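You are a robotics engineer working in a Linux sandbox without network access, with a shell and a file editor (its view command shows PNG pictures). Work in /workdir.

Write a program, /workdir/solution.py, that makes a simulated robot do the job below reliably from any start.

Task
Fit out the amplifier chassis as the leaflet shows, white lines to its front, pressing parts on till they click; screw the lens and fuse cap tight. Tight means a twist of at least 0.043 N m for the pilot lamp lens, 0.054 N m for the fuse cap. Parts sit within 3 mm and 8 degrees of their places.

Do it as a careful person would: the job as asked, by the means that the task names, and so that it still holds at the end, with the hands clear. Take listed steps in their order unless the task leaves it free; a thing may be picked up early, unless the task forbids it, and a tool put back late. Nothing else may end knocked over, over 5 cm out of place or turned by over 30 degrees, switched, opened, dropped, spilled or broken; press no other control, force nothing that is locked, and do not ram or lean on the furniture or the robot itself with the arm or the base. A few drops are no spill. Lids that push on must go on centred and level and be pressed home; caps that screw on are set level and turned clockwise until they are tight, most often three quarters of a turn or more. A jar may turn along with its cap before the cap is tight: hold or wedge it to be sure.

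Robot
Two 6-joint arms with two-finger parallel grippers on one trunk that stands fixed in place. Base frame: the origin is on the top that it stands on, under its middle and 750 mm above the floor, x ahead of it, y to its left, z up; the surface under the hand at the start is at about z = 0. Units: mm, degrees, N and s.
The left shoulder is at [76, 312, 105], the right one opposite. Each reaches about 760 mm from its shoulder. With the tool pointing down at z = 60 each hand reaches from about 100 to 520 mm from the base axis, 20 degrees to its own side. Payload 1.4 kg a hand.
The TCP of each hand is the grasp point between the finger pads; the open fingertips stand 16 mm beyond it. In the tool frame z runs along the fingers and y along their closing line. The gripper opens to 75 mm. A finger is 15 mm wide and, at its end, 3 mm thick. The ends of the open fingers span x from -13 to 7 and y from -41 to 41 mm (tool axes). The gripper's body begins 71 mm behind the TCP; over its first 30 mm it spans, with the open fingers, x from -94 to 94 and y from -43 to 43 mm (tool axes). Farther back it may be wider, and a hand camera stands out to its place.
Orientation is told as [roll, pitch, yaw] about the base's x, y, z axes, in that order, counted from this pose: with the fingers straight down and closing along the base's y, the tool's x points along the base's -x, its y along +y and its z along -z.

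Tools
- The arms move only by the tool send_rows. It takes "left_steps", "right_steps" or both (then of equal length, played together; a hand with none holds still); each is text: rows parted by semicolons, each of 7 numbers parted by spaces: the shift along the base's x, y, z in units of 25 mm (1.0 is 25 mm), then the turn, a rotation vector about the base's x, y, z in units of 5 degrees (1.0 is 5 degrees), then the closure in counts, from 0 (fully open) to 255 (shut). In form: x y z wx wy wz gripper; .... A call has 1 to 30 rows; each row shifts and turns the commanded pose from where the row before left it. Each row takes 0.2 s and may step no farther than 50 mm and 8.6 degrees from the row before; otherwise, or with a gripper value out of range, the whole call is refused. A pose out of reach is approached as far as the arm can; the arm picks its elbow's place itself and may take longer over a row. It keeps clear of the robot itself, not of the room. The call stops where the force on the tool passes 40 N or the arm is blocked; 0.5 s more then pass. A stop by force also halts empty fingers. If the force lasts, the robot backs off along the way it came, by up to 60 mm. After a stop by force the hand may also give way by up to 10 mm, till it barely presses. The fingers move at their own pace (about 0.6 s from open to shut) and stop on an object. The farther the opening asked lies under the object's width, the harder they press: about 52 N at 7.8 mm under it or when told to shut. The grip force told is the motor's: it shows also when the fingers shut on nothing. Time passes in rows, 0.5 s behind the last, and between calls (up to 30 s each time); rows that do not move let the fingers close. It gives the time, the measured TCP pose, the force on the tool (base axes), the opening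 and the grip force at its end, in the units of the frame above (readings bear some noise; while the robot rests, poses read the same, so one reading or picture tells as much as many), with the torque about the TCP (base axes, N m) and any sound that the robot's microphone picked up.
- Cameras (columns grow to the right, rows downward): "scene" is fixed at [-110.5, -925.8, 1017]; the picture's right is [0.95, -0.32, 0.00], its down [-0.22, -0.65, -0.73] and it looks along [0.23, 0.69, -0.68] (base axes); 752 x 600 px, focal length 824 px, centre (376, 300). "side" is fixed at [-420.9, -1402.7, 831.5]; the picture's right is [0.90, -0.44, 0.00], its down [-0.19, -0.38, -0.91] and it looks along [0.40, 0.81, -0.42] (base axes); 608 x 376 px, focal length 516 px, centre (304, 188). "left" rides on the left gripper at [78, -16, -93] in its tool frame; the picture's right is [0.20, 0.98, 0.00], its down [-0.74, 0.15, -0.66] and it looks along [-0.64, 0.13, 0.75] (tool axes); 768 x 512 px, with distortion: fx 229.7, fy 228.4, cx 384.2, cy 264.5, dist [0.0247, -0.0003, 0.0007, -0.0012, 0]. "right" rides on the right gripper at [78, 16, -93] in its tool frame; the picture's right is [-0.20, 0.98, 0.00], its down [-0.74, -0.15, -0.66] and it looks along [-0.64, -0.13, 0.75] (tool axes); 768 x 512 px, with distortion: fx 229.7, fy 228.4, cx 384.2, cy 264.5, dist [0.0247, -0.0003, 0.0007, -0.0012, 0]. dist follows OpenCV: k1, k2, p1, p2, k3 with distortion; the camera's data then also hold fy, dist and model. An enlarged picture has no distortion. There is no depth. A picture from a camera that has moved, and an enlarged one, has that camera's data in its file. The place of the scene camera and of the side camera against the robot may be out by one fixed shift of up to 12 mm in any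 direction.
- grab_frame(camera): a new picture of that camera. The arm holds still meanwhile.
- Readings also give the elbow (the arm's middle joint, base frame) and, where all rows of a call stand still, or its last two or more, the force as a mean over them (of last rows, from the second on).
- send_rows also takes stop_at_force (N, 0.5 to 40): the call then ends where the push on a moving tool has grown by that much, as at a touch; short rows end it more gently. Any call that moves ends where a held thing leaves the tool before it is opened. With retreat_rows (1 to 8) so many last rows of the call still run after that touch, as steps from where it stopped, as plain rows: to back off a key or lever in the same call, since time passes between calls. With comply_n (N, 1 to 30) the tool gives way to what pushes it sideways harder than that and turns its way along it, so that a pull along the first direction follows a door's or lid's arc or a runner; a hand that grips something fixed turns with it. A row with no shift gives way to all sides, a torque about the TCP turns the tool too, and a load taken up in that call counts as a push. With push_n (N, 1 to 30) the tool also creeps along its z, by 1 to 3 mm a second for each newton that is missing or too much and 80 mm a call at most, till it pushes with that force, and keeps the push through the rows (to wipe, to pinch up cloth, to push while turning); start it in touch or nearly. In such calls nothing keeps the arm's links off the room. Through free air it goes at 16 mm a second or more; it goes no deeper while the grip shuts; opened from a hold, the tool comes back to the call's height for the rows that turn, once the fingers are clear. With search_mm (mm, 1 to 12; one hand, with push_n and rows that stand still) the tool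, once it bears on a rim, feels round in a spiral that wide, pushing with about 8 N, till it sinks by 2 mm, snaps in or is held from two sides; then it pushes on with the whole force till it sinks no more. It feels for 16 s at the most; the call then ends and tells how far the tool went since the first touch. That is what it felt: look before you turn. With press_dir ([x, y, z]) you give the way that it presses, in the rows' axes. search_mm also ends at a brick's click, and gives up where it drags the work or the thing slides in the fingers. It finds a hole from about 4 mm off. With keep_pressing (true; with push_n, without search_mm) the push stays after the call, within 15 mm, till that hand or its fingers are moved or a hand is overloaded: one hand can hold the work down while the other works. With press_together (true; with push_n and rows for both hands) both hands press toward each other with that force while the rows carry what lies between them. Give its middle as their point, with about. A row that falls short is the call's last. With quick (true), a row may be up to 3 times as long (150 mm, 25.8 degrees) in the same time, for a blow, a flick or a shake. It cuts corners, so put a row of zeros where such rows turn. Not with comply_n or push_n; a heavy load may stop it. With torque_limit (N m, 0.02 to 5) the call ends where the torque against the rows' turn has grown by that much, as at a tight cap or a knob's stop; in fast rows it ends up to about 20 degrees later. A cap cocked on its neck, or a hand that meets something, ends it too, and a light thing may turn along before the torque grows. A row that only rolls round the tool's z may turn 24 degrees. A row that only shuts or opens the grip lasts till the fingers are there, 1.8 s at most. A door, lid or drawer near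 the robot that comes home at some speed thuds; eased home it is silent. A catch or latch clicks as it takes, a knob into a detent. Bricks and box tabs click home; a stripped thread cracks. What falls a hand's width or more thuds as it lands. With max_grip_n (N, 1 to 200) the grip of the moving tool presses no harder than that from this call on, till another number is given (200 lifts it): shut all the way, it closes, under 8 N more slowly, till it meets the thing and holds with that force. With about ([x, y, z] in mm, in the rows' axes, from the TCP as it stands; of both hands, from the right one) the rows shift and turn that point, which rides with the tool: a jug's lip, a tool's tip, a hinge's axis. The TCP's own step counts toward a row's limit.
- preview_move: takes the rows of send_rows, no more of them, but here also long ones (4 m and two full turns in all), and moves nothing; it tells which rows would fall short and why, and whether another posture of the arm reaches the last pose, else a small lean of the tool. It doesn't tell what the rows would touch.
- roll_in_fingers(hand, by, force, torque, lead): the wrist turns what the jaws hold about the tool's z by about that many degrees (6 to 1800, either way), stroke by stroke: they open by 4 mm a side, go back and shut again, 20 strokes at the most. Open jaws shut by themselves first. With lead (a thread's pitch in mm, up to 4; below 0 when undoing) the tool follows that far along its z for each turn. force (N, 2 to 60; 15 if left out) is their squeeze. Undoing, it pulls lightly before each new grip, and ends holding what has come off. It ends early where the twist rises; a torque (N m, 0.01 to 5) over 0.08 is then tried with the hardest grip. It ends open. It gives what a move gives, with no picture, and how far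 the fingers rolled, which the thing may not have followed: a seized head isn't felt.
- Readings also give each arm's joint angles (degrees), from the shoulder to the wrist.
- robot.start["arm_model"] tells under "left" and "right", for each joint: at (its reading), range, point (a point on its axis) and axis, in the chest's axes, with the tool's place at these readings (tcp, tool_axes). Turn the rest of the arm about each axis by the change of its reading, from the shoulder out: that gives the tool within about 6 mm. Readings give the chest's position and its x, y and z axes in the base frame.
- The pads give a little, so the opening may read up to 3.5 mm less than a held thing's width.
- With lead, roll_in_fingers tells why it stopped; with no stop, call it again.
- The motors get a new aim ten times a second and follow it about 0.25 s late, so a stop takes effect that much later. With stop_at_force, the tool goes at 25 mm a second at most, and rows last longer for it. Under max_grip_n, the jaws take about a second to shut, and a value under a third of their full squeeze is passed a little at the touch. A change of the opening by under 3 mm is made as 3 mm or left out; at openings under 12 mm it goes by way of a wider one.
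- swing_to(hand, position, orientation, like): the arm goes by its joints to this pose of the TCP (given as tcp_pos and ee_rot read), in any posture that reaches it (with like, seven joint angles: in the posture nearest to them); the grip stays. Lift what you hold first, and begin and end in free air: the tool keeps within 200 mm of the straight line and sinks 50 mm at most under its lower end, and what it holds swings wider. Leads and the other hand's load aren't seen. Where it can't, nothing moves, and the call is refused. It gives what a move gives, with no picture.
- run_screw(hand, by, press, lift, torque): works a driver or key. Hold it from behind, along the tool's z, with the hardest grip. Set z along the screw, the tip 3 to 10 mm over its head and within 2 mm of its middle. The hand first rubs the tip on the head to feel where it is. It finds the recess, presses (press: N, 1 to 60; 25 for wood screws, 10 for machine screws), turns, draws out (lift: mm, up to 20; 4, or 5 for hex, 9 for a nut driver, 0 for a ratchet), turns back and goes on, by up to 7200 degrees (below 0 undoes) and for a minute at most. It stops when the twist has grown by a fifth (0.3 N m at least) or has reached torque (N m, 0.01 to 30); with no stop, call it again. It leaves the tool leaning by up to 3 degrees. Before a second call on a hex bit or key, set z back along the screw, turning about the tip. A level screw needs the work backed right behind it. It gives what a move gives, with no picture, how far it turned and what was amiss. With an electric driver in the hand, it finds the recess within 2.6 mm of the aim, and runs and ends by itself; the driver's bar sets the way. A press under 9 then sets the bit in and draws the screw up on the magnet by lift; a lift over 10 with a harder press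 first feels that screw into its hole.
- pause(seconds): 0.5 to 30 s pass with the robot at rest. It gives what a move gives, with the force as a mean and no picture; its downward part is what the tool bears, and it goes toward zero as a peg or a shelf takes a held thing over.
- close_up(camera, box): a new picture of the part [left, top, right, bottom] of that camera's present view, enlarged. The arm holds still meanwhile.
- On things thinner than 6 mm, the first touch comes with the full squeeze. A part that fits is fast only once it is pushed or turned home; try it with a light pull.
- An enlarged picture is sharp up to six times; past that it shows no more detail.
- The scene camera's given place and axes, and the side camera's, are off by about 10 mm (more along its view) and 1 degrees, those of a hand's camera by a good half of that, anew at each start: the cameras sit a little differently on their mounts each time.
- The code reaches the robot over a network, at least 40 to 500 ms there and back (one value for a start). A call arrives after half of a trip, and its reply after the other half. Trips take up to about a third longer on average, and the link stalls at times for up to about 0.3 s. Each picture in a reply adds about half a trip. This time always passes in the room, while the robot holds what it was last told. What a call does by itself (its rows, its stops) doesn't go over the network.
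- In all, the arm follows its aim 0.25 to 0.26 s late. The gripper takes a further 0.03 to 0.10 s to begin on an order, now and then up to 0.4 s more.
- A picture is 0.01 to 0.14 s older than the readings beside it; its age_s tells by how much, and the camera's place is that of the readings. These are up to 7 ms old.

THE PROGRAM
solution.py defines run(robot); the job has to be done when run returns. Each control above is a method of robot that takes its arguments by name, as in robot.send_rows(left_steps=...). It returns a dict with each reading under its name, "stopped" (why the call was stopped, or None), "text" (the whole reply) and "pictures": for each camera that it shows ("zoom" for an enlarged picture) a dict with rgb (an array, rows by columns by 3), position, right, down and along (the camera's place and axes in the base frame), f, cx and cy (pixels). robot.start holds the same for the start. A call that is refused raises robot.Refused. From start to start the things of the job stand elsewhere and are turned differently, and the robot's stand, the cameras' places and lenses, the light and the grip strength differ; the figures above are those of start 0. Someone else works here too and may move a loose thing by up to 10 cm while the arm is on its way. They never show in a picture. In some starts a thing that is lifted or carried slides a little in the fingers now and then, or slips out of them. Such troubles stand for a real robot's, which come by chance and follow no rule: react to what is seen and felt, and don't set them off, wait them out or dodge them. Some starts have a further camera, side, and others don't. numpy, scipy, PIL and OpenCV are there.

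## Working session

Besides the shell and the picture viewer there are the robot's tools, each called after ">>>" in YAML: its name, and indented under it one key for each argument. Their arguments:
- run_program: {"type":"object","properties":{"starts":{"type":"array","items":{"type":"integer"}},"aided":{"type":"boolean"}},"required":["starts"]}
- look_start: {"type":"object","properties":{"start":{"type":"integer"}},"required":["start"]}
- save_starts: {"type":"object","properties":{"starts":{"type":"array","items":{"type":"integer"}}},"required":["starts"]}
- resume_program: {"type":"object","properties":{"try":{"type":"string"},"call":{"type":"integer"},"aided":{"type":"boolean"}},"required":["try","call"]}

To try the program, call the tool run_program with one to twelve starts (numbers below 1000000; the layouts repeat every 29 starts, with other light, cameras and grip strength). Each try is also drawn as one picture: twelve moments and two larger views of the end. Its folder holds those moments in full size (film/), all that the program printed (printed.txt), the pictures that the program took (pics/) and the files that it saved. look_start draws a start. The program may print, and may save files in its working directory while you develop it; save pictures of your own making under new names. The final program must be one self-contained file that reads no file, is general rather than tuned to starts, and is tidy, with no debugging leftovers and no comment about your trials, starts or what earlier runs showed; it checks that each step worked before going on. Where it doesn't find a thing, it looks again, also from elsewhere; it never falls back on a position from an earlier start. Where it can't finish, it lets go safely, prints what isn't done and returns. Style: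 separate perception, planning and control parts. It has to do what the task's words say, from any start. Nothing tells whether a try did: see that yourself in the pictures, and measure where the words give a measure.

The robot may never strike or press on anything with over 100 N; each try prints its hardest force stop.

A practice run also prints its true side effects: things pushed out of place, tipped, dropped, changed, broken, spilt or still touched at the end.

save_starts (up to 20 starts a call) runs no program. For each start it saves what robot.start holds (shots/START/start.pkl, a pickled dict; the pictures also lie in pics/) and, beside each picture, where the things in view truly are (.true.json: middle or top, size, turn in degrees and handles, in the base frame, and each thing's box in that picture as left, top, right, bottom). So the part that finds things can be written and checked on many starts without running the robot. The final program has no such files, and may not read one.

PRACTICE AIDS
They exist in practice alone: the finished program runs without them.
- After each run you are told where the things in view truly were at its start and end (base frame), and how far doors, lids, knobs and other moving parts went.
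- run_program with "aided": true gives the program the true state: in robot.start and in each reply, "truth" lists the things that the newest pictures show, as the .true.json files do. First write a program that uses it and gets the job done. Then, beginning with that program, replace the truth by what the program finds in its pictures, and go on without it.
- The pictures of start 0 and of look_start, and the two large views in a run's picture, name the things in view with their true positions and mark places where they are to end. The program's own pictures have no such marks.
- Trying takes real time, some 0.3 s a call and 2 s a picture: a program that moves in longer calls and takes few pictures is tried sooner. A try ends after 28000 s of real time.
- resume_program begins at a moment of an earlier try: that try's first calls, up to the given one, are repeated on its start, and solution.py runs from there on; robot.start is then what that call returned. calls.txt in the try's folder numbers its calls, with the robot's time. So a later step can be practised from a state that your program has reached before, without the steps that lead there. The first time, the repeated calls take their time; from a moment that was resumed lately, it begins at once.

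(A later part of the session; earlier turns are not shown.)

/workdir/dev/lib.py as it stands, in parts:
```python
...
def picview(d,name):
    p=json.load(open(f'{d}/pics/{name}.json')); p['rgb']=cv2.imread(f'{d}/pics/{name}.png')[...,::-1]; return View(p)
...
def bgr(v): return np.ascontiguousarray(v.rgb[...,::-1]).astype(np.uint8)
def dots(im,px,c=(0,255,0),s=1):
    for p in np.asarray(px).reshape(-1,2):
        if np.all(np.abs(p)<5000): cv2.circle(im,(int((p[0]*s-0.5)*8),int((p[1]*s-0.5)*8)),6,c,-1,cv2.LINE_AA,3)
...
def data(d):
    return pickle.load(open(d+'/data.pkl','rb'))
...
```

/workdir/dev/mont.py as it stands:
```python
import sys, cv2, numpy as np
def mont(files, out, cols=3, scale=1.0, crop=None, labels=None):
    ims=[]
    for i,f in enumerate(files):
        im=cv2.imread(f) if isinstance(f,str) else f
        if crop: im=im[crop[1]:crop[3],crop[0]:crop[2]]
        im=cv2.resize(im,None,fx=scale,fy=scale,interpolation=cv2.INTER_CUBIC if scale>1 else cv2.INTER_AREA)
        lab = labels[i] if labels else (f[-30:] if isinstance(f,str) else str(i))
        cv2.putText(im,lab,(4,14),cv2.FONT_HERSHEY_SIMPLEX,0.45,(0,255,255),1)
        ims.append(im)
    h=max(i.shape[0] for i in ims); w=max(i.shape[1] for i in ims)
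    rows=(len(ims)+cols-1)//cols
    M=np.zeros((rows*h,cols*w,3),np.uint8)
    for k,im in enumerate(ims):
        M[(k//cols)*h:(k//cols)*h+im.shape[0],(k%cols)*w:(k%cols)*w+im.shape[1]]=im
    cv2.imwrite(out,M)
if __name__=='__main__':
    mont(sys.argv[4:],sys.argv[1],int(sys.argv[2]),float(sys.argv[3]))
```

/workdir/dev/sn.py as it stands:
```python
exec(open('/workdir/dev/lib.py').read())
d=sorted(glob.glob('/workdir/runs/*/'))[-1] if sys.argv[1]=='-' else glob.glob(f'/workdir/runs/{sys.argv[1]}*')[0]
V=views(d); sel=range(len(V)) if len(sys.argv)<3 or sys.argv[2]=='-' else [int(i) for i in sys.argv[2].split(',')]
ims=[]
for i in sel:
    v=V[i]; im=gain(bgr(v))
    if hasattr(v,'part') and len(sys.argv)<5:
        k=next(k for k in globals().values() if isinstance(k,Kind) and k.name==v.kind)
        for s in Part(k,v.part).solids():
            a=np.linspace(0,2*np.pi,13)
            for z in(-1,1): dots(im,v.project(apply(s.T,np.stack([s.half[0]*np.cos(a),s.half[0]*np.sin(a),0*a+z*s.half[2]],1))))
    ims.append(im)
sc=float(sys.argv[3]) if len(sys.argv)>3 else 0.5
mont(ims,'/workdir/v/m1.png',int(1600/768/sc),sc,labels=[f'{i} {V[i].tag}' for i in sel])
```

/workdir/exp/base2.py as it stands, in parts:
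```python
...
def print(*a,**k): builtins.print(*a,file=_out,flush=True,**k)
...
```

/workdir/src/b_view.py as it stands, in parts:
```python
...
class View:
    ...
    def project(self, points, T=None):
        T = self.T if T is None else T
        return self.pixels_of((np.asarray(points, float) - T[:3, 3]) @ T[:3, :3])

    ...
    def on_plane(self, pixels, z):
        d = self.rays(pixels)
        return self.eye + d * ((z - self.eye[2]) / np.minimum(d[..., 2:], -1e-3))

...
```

```bash
cd /workdir && grep -A6 "^stroke5" runs/023_start46/log.txt | cut -c1-170; grep -A3 "^stroke7" runs/023_start46/log.txt | cut -c1-170; awk '$2>295 && $2<320' runs/023_start46/calls.txt | tr '\n' ';'; for s in 75 104; do echo == $s; grep -v "snap before\|^checkp\|^tips\|^at grasp\|^best" runs/023_start$s/log.txt | cut -c1-175 | head -90; done
```

```text
stroke5        t297 p [ -61.  -157.2   92.8] rv [ -0.4   1.4 -59.6] F [-0.7  1.7 -0.6] M [ 0.14 -0.14  0.  ] gap 20.4 g 12.2 
      foot [ -61.6 -157.1   66.3] roll 110
  snap stroke5 believed [ -61.3 -157.1   78.8] line -9 tilt 1.4 true [ -59.3 -160.    83. ] yaw -34.0 tilt 0
open           t298 p [ -59.4 -158.2   92.5] rv [ -0.6   0.9 -59.8] F [-0.4 -0.4 -0.4] M [0.03 0.03 0.02] gap 29.4 g 0.0 
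regrip         t317 p [ -68.3 -157.    77.4] rv [  -5.3    0.2 -179. ] F [ 1.2 -6.6 -1.1] M [-0.06 -0.03 -0.03] gap 19.9 g 14.9 
checkpoint s5 218
  s6 40 Mz 0.04 F [ 3.1 -6.7 -1.3] gap 19.6 g 14.1 z 77.4  []
stroke7        t347 p [ -59.9 -159.5   77. ] rv [  0.4  -0.2 -15.4] F [0.5 1.5 0.4] M [-0.03  0.    0.02] gap 19.9 g 15.1 stopped in row 2 (right hand): the torque grew b
      foot [ -59.8 -159.3   50.6] roll 67
  snap stroke7 believed [ -59.9 -159.3   63.1] line 35 tilt 0.4 true [ -59.3 -160.    83. ] yaw -118.0 tilt 0
open           t348 p [ -60.  -159.4   77. ] rv [  0.4  -0.2 -15.5] F [-0.3 -0.2  0. ] M [0.03 0.   0.  ] gap 29.7 g 0.0 
206 295.6 s send_rows;207 297.3 s send_rows;208 297.4 s close_up;209 298.4 s send_rows;210 299.6 s send_rows;211 306.1 s send_rows;212 307.1 s send_rows;213 309.1 s send_rows;214 310.7 s send_rows;215 312.2 s send_rows;216 313.6 s send_rows;217 315.0 s send_rows;218 316.6 s send_rows;219 318.2 s send_rows;== 75
shut           t77 p [ 10.7 352.4  56. ] rv [ 0.1 -0.1 20. ] F [-0.8 -0.1 -0.1] M [-0.01  0.01  0.04] gap 19.3 g 60.1 
  truefix [ 0.8  0.1 -0.5] 0.1
down           t96 p [ -4.1  60.4 109.9] rv [-0.2 -0.1 19.8] F [-0.7 -0.2  0.1] M [0.05 0.02 0.01] gap 19.3 g 60.0 
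      foot [-3.3 59.9 67.4] roll -47
  snap down believed [-3.3 60.  95.4] line 180 tilt 0.3 true [-3.3 60.  96. ] yaw -90.0 tilt 0
   > 78 send_rows {'push_n': 2} 
push2          t98 p [ -3.7  61.4 103.4] rv [-0.2 -0.1 19.8] F [ 0.3 -0.4  1.2] M [ 0.01 -0.03  0.01] gap 19.3 g 60.3 
      foot [-2.8 60.9 60.9] roll -47
  snap push2 believed [-2.9 61.  88.9] line 180 tilt 0.3 true [-3.3 61.  89. ] yaw -90.0 tilt 0
   > 80 send_rows {'push_n': 2} 
spiral         t105 p [ -3.8  61.5 103.4] rv [-0.1 -0.3 20. ] F [ 0.9 -0.4  2.9] M [ 0.04 -0.01  0.03] gap 19.3 g 60.3 
      foot [-2.8 61.  60.8] roll -47
  snap spiral believed [-2.9 61.1 88.8] line -180 tilt 0.4 true [-3.3 61.  89. ] yaw -90.0 tilt 0
   > 82 send_rows {'push_n': 25} heard: snap
push25         t107 p [ -4.8  60.8 101.3] rv [-1.6 -1.5 20.1] F [ 2.   1.1 18.4] M [0.85 0.41 0.  ] gap 19.6 g 60.0 
      foot [-2.7 59.5 58.9] roll -47
  snap push25 believed [-3.6 60.2 86.9] line -180 tilt 2.3 true [-3.3 61.  88. ] yaw -90.0 tilt 1
opened         t108 p [-7.1 62.2 75.1] rv [-0.3  0.3 20.1] F [0.5 0.1 6. ] M [-0.01  0.05 -0.01] gap 34.4 g 0.0 
  snap after believed [-3.6 60.2 86.9] line -180 tilt 2.3 true [-3.3 61.  88. ] yaw -90.0 tilt 0
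shut           t127 p [  79.8 -335.    58.1] rv [ -0.1  -0.  -30.1] F [-0.1  0.1  0. ] M [ 0.   -0.01  0.01] gap 25.2 g 16.4 
opened         t145 p [-147.5  -93.8   50.8] rv [ -0.1  -2.3 149.8] F [0.5 1.5 0.8] M [-0.05  0.11 -0.15] gap 40.0 g 0.1 
  snap after believed [-150.3  -99.4   32.7] line 0 tilt 0.2 true [-152.3 -102.    32. ] yaw 90.0 tilt 0
shut           t170 p [-152.2 -102.2   55.9] rv [  -0.1   -0.1 -100.1] F [-0.   0.1 -0. ] M [ 0.02  0.03 -0.01] gap 24.9 g 16.1 
  truefix [-0.6 -1.1 -0.3] -0.9
   > 141 send_rows {} 
z-5            t188 p [ -2.4  62.6 168.8] rv [ 0.1 -0.3 36. ] F [-0.1  1.1 -0.1] M [ 0.03  0.02 -0.03] gap 24.9 g 16.7 
      foot [ -2.9  61.4 113.1] roll -61
  snap z-5 believed [ -3.   61.3 144.6] line 135 tilt 0.2 true [ -3.3  61.  145. ] yaw -135.0 tilt 0
   > 143 send_rows {} 
z-15           t190 p [ -2.1  61.4 156.4] rv [ 0.1  0.2 36. ] F [-0.5  0.3 -0.2] M [ 0.04 -0.02 -0.03] gap 24.9 g 16.1 
      foot [ -3.   59.9 100.6] roll -61
  snap z-15 believed [ -2.9  60.  132.1] line 135 tilt 0.3 true [ -3.3  60.  132. ] yaw -135.0 tilt 0
   > 145 send_rows {} 
z-30           t192 p [ -3.   62.1 141.9] rv [-0.   0.1 35.8] F [ 0.2 -0.4 -0.1] M [-0.02 -0.04  0.01] gap 24.9 g 16.0 
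      foot [-3.9 60.7 86.1] roll -61
  snap z-30 believed [ -3.7  60.8 117.6] line 135 tilt 0.3 true [ -4.3  61.  117. ] yaw -135.0 tilt 0
   > 147 send_rows {} 
z-45           t194 p [ -2.3  63.1 126.1] rv [ 0.1 -0.3 36.1] F [ 1.  -0.8  1.6] M [-0.05  0.01  0.02] gap 24.9 g 16.3 
      foot [-2.9 61.9 70.4] roll -61
  snap z-45 believed [ -2.9  61.8 101.9] line 135 tilt 0.2 true [ -3.3  61.  102. ] yaw -135.0 tilt 0
   > 149 send_rows {} 
z-52           t196 p [ -1.8  62.4 120. ] rv [-0.1 -0.4 36.2] F [ 0.7  0.1 -0.1] M [ 0.02  0.01 -0.02] gap 24.9 g 15.9 
      foot [-2.2 61.  64.3] roll -62
  snap z-52 believed [-2.3 61.1 95.8] line 135 tilt 0.3 true [-2.3 61.  96. ] yaw -135.0 tilt 0
   > 151 send_rows {'push_n': 3} 
push3          t197 p [ -2.5  62.7 116. ] rv [-0.1 -0.4 36.2] F [ 0.7 -0.1  2.7] M [ 0.09  0.01 -0.03] gap 24.9 g 16.1 
      foot [-2.9 61.3 60.3] roll -62
  snap push3 believed [-3.1 61.3 91.8] line 135 tilt 0.3 true [-3.3 61.  92. ] yaw -135.0 tilt 0
   > 153 send_rows {'push_n': 25} heard: snap
push25         t200 p [-4.1 61.6 91.6] rv [-1.3 -0.9 36.1] F [ 0.8  1.1 12.3] M [0.2  0.07 0.03] gap 24.4 g 17.2 
      foot [-3.7 59.3 35.9] roll -62
  snap push25 believed [-4.3 59.9 67.4] line 135 tilt 1.5 true [-4.3 61.  91. ] yaw -144.0 tilt 1
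opened         t201 p [-4.8 61.9 79.2] rv [-0.8 -0.2 36. ] F [-0.1  0.6  3.7] M [-0.01  0.04 -0.02] gap 39.5 g 0.0 
  snap after believed [-4.3 59.9 67.4] line 135 tilt 1.5 true [-3.3 61.  91. ] yaw -144.0 tilt 0
== 104
shut           t75 p [ -20.1 -252.1   29.7] rv [  0.3  -0.  160.4] F [-0.3  0.1 -0.3] M [-0.01 -0.01 -0.03] gap 17.9 g 17.2 
opened         t92 p [-120.4  -44.6  125.4] rv [  16.1   28.6 -153.8] F [0.3 0.7 0.5] M [-0.01 -0.01  0.03] gap 36.9 g 0.1 
  snap after believed [-118.1  -40.3  115.2] line 150 tilt 23.8 true [-112.3  -20.    19. ] yaw 141.0 tilt 98
shut           t116 p [-111.7  -20.4   31.1] rv [   0.     0.3 -140. ] F [-0.4 -0.3  0.1] M [-0.02  0.   -0.01] gap 25.2 g 59.8 
  truefix [-0.5 -2.2  1. ] -1.5
down           t132 p [-58.3 -24.2  93.7] rv [-0.4  0.  -9.4] F [ 1.3 -0.9  2.8] M [ 0.03 -0.01 -0.02] gap 25.2 g 60.0 
      foot [-58.5 -27.2  73.5] roll -41
  snap down believed [-58.5 -27.2  82.5] line -180 tilt 0.2 true [-58.3 -27.   83. ] yaw -89.0 tilt 99
   > 98 send_rows {'push_n': 2} 
push2          t134 p [-58.5 -24.2  93.6] rv [-0.6 -0.2 -9.4] F [ 0.4 -0.1  2.7] M [ 0.06  0.   -0.01] gap 25.2 g 60.1 
      foot [-58.6 -27.3  73.5] roll -41
  snap push2 believed [-58.7 -27.2  82.5] line -180 tilt 0.5 true [-58.3 -27.   83. ] yaw -90.0 tilt 99
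   > 100 send_rows {'push_n': 2} 
spiral         t141 p [-58.4 -24.2  93.6] rv [-0.6 -0.3 -9.1] F [ 1.  -1.1  4.2] M [-0.01  0.    0.01] gap 25.2 g 60.3 
      foot [-58.5 -27.3  73.5] roll -41
  snap spiral believed [-58.6 -27.2  82.5] line -180 tilt 0.6 true [-59.3 -27.   83. ] yaw -90.0 tilt 99
   > 102 send_rows {'push_n': 25} 
push25         t143 p [-59.9 -24.6  92.5] rv [-2.4 -1.1 -9.2] F [ 2.   1.3 17.9] M [0.05 0.02 0.02] gap 25.2 g 60.2 
      foot [-59.8 -28.3  72.5] roll -41
  snap push25 believed [-60.  -27.9  81.5] line -180 tilt 2.5 true [-59.3 -27.   82. ] yaw -91.0 tilt 98
opened         t144 p [-61.6 -22.1  74.4] rv [-1.2 -0.2 -9.4] F [ 0.4  1.2 11. ] M [ 0.2   0.   -0.02] gap 37.4 g 0.2 
  snap after believed [-60.  -27.9  81.5] line -180 tilt 2.5 true [-38.3 -20.   68. ] yaw 10.0 tilt 0
shut           t164 p [  17.4 -294.9   29.9] rv [  0.2   0.1 119.9] F [0.2 0.1 0.2] M [-0.04  0.01  0.  ] gap 18.2 g 16.7 
opened         t177 p [-135.7  -82.5   42.1] rv [ -0.7  -6.9 153. ] F [1.8 1.3 1.3] M [-0.07  0.28 -0.16] gap 36.9 g 0.1 
  snap after believed [-140.8  -89.1   28.2] line 179 tilt 2.9 true [-142.3  -84.    13. ] yaw -79.0 tilt 24
shut           t200 p [-142.5  -82.1   43. ] rv [   0.     0.7 -160.2] F [0.5 0.1 1.2] M [ 0.03 -0.01  0.01] gap 0.0 g 43.1 
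  truefix [ 20.7 -39.6  -3.2] 85.7
down           t225 p [-79.1  10.  107.8] rv [ -6.2  -1.9 173.5] F [ 0.  -0.9  1.2] M [-0.01  0.05  0.02] gap 0.0 g 43.1 
      foot [-78.3 -35.9  64.8] roll 118
  snap down believed [-79.  -36.1  73.8] line -109 tilt 4.4 true [-38.3 -20.   68. ] yaw 10.0 tilt 0
   > 163 send_rows {'push_n': 2} 
push2          t227 p [-79.1  10.4 100.3] rv [ -6.3  -1.6 173.3] F [ 0.4 -0.5  0.6] M [0.   0.02 0.  ] gap 0.0 g 43.5 
      foot [-78.3 -35.7  57.5] roll 118
  snap push2 believed [-79.  -35.8  66.5] line -110 tilt 4.5 true [-38.3 -20.   68. ] yaw 10.0 tilt 0
   > 165 send_rows {'push_n': 2} left hand out of reach, approached as far as the arm can: row 11 (row 11: joint 6 at its end (1 is at the shoulder); short by 0.0 mm and 0.0 d
spiral         t230 p [-78.   10.   80.2] rv [ -6.4  -2.2 173.3] F [ 0.1 -0.1  0.8] M [0.02 0.03 0.  ] gap 0.0 g 43.2 
      foot [-77.2 -35.9  37. ] roll 118
  snap spiral believed [-77.9 -36.   46. ] line -110 tilt 4.6 true [-38.3 -20.   68. ] yaw 10.0 tilt 0
   > 167 send_rows {'push_n': 25} left hand out of reach, approached as far as the arm can: row 8 (row 8: joint 6 at its end (1 is at the shoulder); short by 0.0 mm and 0.0 de
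push25         t232 p [-78.6  10.1  72.6] rv [ -7.8  -0.6 173.3] F [-4.1  1.6 15.4] M [ 0.09  0.23 -0.01] gap 0.0 g 43.3 
      foot [-77.1 -36.6  30.4] roll 117
  snap push25 believed [-78.  -36.6  39.3] line -110 tilt 5.3 true [-38.3 -20.   68. ] yaw 10.0 tilt 0
   > 169 send_rows {'push_n': 8} left hand out of reach, approached as far as the arm can: row 1 (row 1: joint 6 at its end (1 is at the shoulder); short by 1.0 mm and 2.0 deg
turned         t233 p [-78.7  10.1  72.6] rv [ -7.9  -0.6 173.3] F [-5.1  3.8 19.4] M [0.09 0.19 0.01] gap 0.0 g 43.2 
      foot [-77.2 -36.6  30.4] roll 117
  snap turned believed [-78.  -36.6  39.4] line -110 tilt 5.4 true [-38.3 -20.   68. ] yaw 10.0 tilt 0
   > 171 send_rows {'push_n': 25} 
push25         t235 p [-79.   10.   72.2] rv [ -8.8  -0.5 173.2] F [-6.9  3.6 24.2] M [ 0.09  0.22 -0.03] gap 0.0 g 42.5 
      foot [-77.1 -36.7  30.1] roll 117
  snap push25 believed [-78.1 -36.7  39.1] line -110 tilt 6.0 true [-38.3 -20.   68. ] yaw 10.0 tilt 0
opened         t236 p [-79.9  -6.2  74. ] rv [ -8.7   5.5 172.1] F [-8.4  0.6 23.8] M [0.51 0.15 0.16] gap 36.9 g 0.1 
  snap after believed [-78.1 -36.7  39.1] line -110 tilt 6.0 true [-38.3 -20.   68. ] yaw 10.0 tilt 0
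```

```bash
cd /workdir
cat exp/e10.py | cut -c1-250; head -50 runs/019_start12/log.txt | cut -c1-200
```

```text
def run(robot):
    cell=restore(robot,'/workdir/runs/013_start12/ck_cal.pkl'); cell.cy=200; L,R=cell.left,cell.right; out=[]
    for arm,T in((L,pose(TOOL_DOWN,(-30,100,125))),(R,pose(rot(EZ*150)@TOOL_DOWN,(-59,-160,115)))):
        cell.travel(arm,arm.model.joints(T)); q0=arm.q.copy(); c=np.zeros(6); K=arm.kinematics; rec=[]
        steps=[0.15]*12+[-0.15]*24+[0.15]*24+[-0.6]*6+[0.6]*6
        for s in steps:
            arm.send([K.forward(q0+c),K.forward(q0+c+s)]); c=c+s; rec.append((c[0],*(arm.q-q0)))
        arm.stand(5); rec.append((c[0],*(arm.q-q0)))
        out.append(np.array(rec)); print(q0); cell.rest(arm)
    dump(out=out)
[  0.5 -12.1 116.1  77.1   0.4  -0.3]
[ 75.9  23.   78.3  76.6   2.4 -72.5]
```

View /workdir/start0/pics/000_side.png

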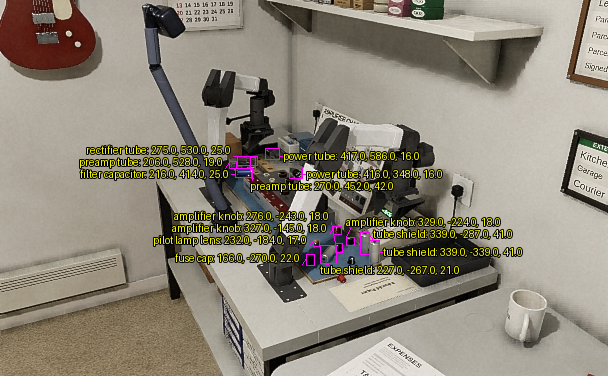

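```bash
cd /workdir && cat > dev/t20.py <<'E'
exec(open('/workdir/dev/lib.py').read())
d=pickle.load(open('/workdir/runs/019_start12/data.pkl','rb'))
for o in d['out']:
    e=o[:,1:]-o[:,:1]; print('mean',e.mean(0),'sd',e.std(0)); print('lag1',[round(np.corrcoef(e[1:,j],e[:-1,j])[0,1],2) for j in range(6)])
    print('up',e[36:60].mean(0),'down',e[13:36].mean(0))
    print(e[36:50,:4].T)
v=picview('/workdir/start0','000_scene')
for z in (0,40,60): print(z,v.on_plane(np.array([[213,372],[278,372],[245,408],[245,340]]),z).round().tolist())
im=cv2.resize(bgr(v)[250:430,150:340],None,fx=4,fy=4,interpolation=cv2.INTER_CUBIC)
a=np.linspace(0,6.3,40)
for z,c in((0,(0,255,0)),(50,(0,0,255)),(100,(255,0,0))): dots(im,v.project(np.stack([60*np.cos(a),60*np.sin(a),0*a+z],1))-(150,250),c,4)
cv2.imwrite('v/m1.png',im)
E
python dev/t20.py; grep -i -m5 "robot itself\|keeps clear\|out of reach" runs/023_start104/*.txt | cut -c1-300
```

```text
mean [ 0.02  0.26  0.07 -0.17  0.22  0.24] sd [0.25 0.18 0.17 0.15 0.18 0.2 ]
lag1 [np.float64(0.6), np.float64(0.54), np.float64(0.67), np.float64(0.6), np.float64(0.45), np.float64(0.48)]
up [-0.19  0.15 -0.08 -0.19  0.09  0.11] down [ 0.26  0.41  0.19 -0.05  0.36  0.35]
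[[-0.4  -0.21  0.23  0.   -0.37 -0.16 -0.33 -0.06 -0.41 -0.12 -0.11 -0.18 -0.15 -0.32]
 [ 0.13  0.15  0.22  0.05  0.38  0.22  0.05  0.19  0.08  0.04  0.24  0.26  0.08  0.02]
 [ 0.05 -0.07 -0.12 -0.05 -0.21 -0.1  -0.15 -0.35 -0.1  -0.09 -0.15 -0.2  -0.11 -0.02]
 [-0.18 -0.24 -0.23 -0.38 -0.09 -0.22 -0.35 -0.05 -0.13 -0.05 -0.14 -0.16 -0.12 -0.3 ]]
mean [ 0.05  0.02  0.36 -0.21 -0.17 -0.06] sd [0.16 0.26 0.22 0.19 0.24 0.17]
lag1 [np.float64(0.77), np.float64(0.75), np.float64(0.39), np.float64(0.26), np.float64(0.73), np.float64(0.71)]
up [-0.07 -0.16  0.35 -0.25 -0.36 -0.15] down [ 0.23  0.28  0.38 -0.17  0.07  0.11]
[[ 0.01  0.01 -0.03 -0.11 -0.15  0.04 -0.1  -0.11 -0.05  0.01 -0.04 -0.11 -0.19 -0.01]
 [-0.06  0.03 -0.05 -0.07 -0.11 -0.32 -0.36 -0.37 -0.2  -0.2  -0.33  0.06 -0.03 -0.15]
 [ 0.52 -0.   -0.13  0.02  0.36  0.78  0.51  0.35  0.39  0.61  0.56  0.35  0.45  0.45]
 [-0.28  0.06  0.02  0.13 -0.1  -0.52 -0.38 -0.43 -0.3  -0.34 -0.49 -0.31 -0.27 -0.43]]
0 [[-74.0, 28.0, 0.0], [28.0, -7.0, 0.0], [-40.0, -65.0, 0.0], [-8.0, 83.0, 0.0]]
40 [[-75.0, -10.0, 40.0], [23.0, -43.0, 40.0], [-42.0, -98.0, 40.0], [-12.0, 44.0, 40.0]]
60 [[-76.0, -29.0, 60.0], [20.0, -61.0, 60.0], [-44.0, -115.0, 60.0], [-14.0, 24.0, 60.0]]
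runs/023_start104/log.txt:   > 165 send_rows {'push_n': 2} left hand out of reach, approached as far as the arm can: row 11 (row 11: joint 6 at its end (1 is at the shoulder); short by 0.0 mm and 0.0 degrees)
runs/023_start104/log.txt:   > 167 send_rows {'push_n': 25} left hand out of reach, approached as far as the arm can: row 8 (row 8: joint 6 at its end (1 is at the shoulder); short by 0.0 mm and 0.0 degrees)
runs/023_start104/log.txt:   > 169 send_rows {'push_n': 8} left hand out of reach, approached as far as the arm can: row 1 (row 1: joint 6 at its end (1 is at the shoulder); short by 1.0 mm and 2.0 degrees)
```

View /workdir/v/m1.png

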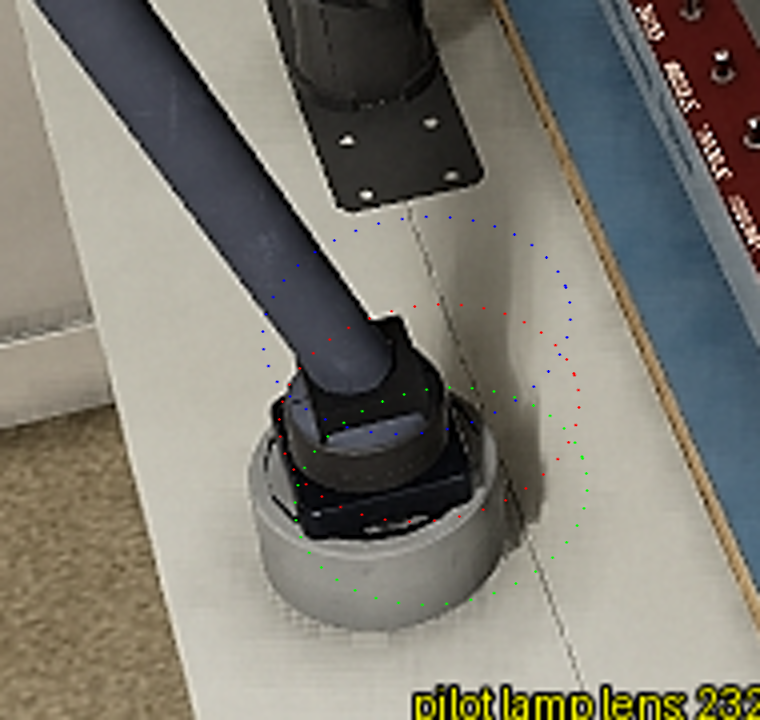

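```bash
cd /workdir && cat dev/t15.py; python dev/t15.py 0 zoom left 4,5,7,9
```

```text
exec(open('/workdir/dev/lib.py').read())
s=int(sys.argv[1]); tag=sys.argv[2]; arm=sys.argv[3]; idx=[int(i) for i in sys.argv[4].split(',')]
V=views(SURVEY[s],tag,arm)
ims=[gain(bgr(V[i])) for i in idx]
cv2.imwrite('v/m1.png',np.vstack([np.hstack(ims[i:i+2]) for i in range(0,len(ims),2)]))
```

View /workdir/v/m1.png

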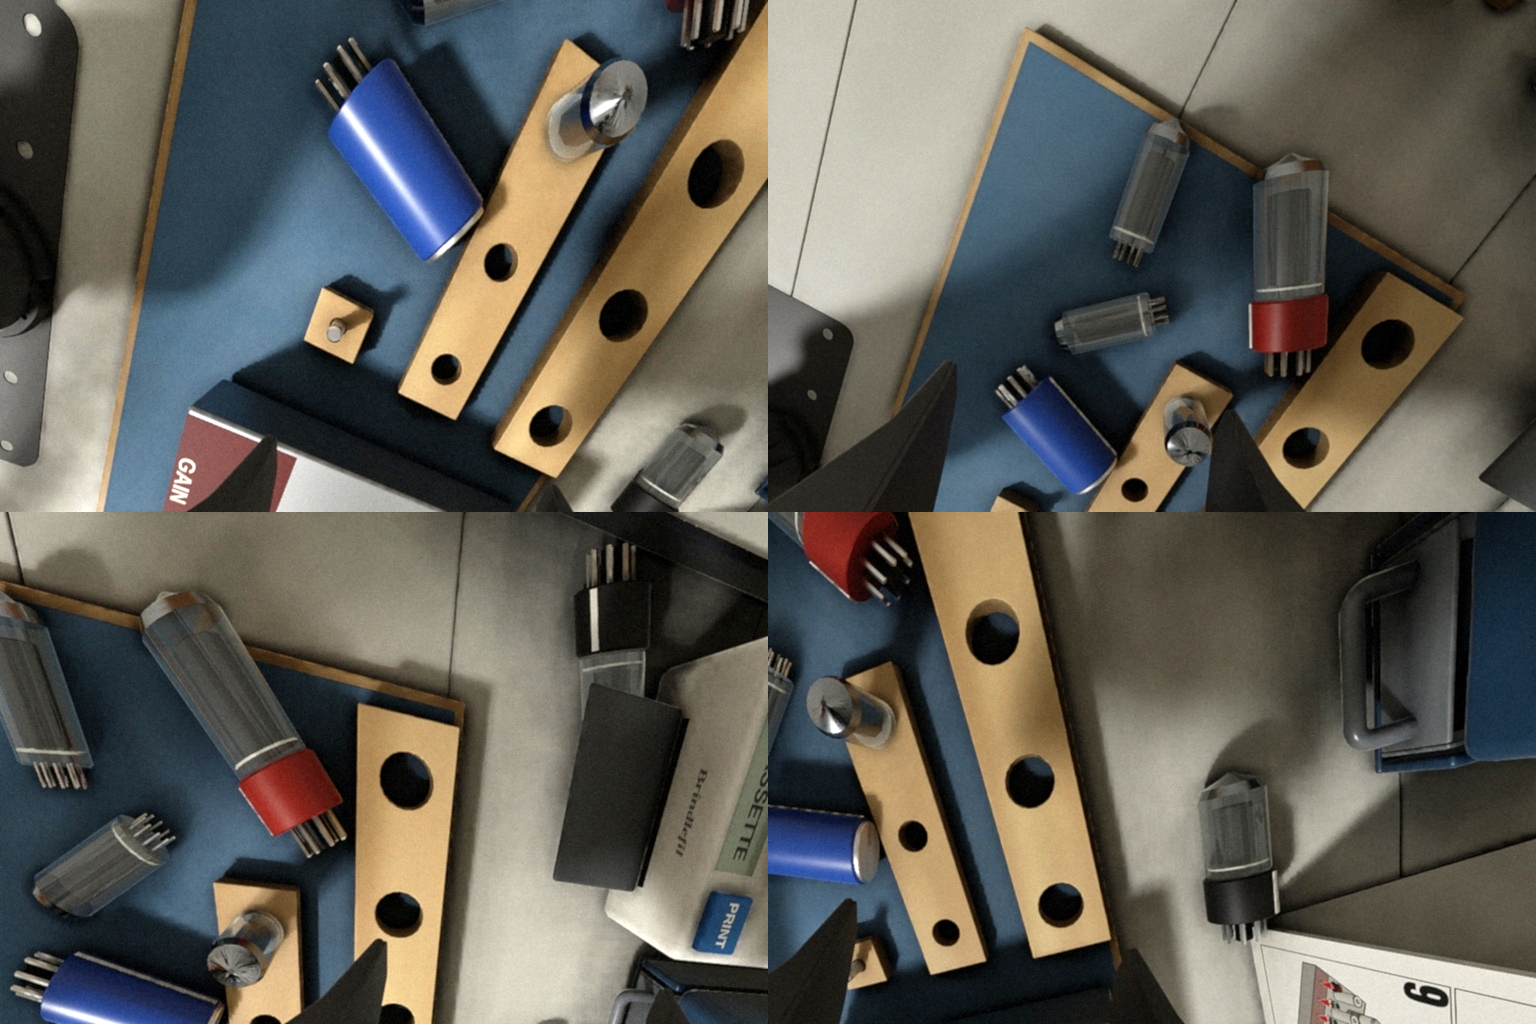

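```bash
cd /workdir && python dev/sn.py 023_start75 0,1,4,5,9,14 0.66 x; ls v | head -40
```

```text
m1.png
m2.png
voxl.pkl
voxl.png
voxr.pkl
voxr.png
```

View /workdir/v/m1.png

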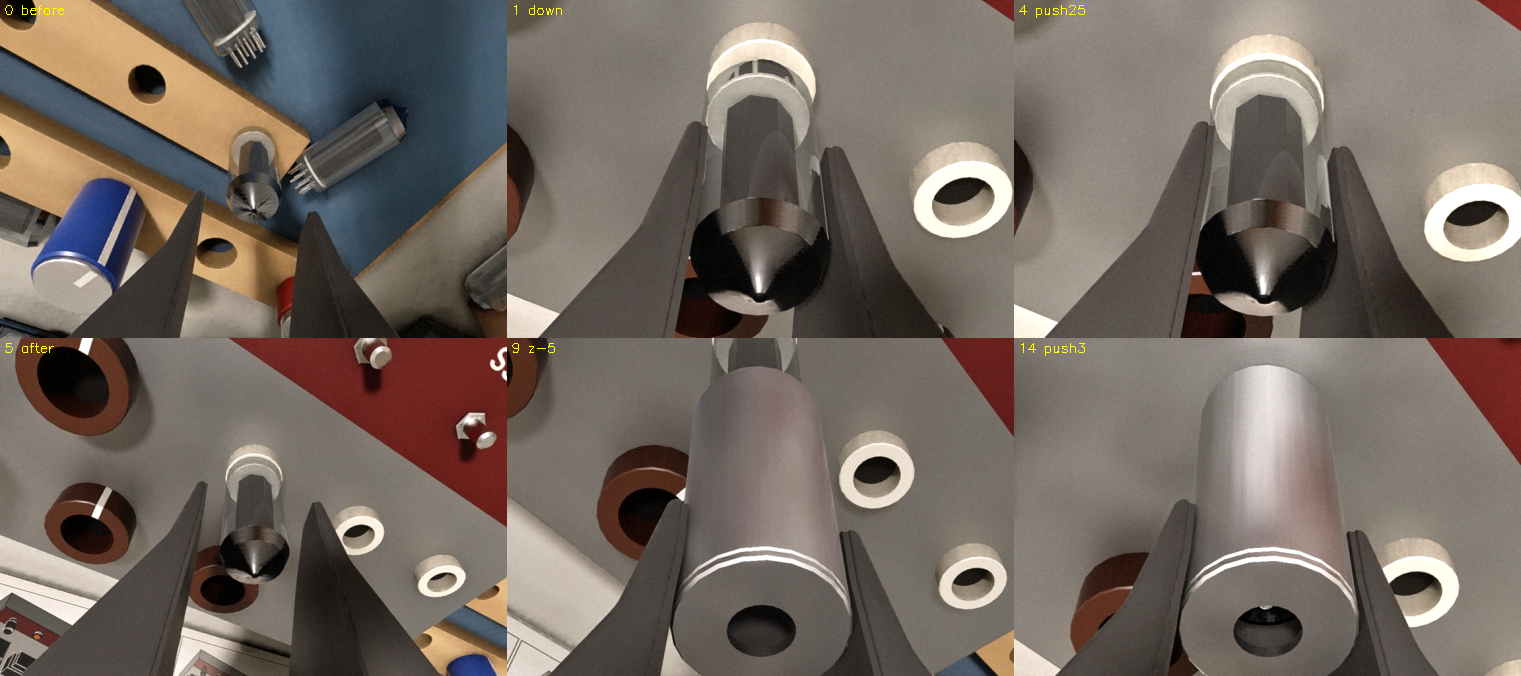

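```bash
cd /workdir && python dev/t15.py 12 zoom right 4,5,7,9; cp v/m1.png v/m2.png
```

```text
(no output)
```

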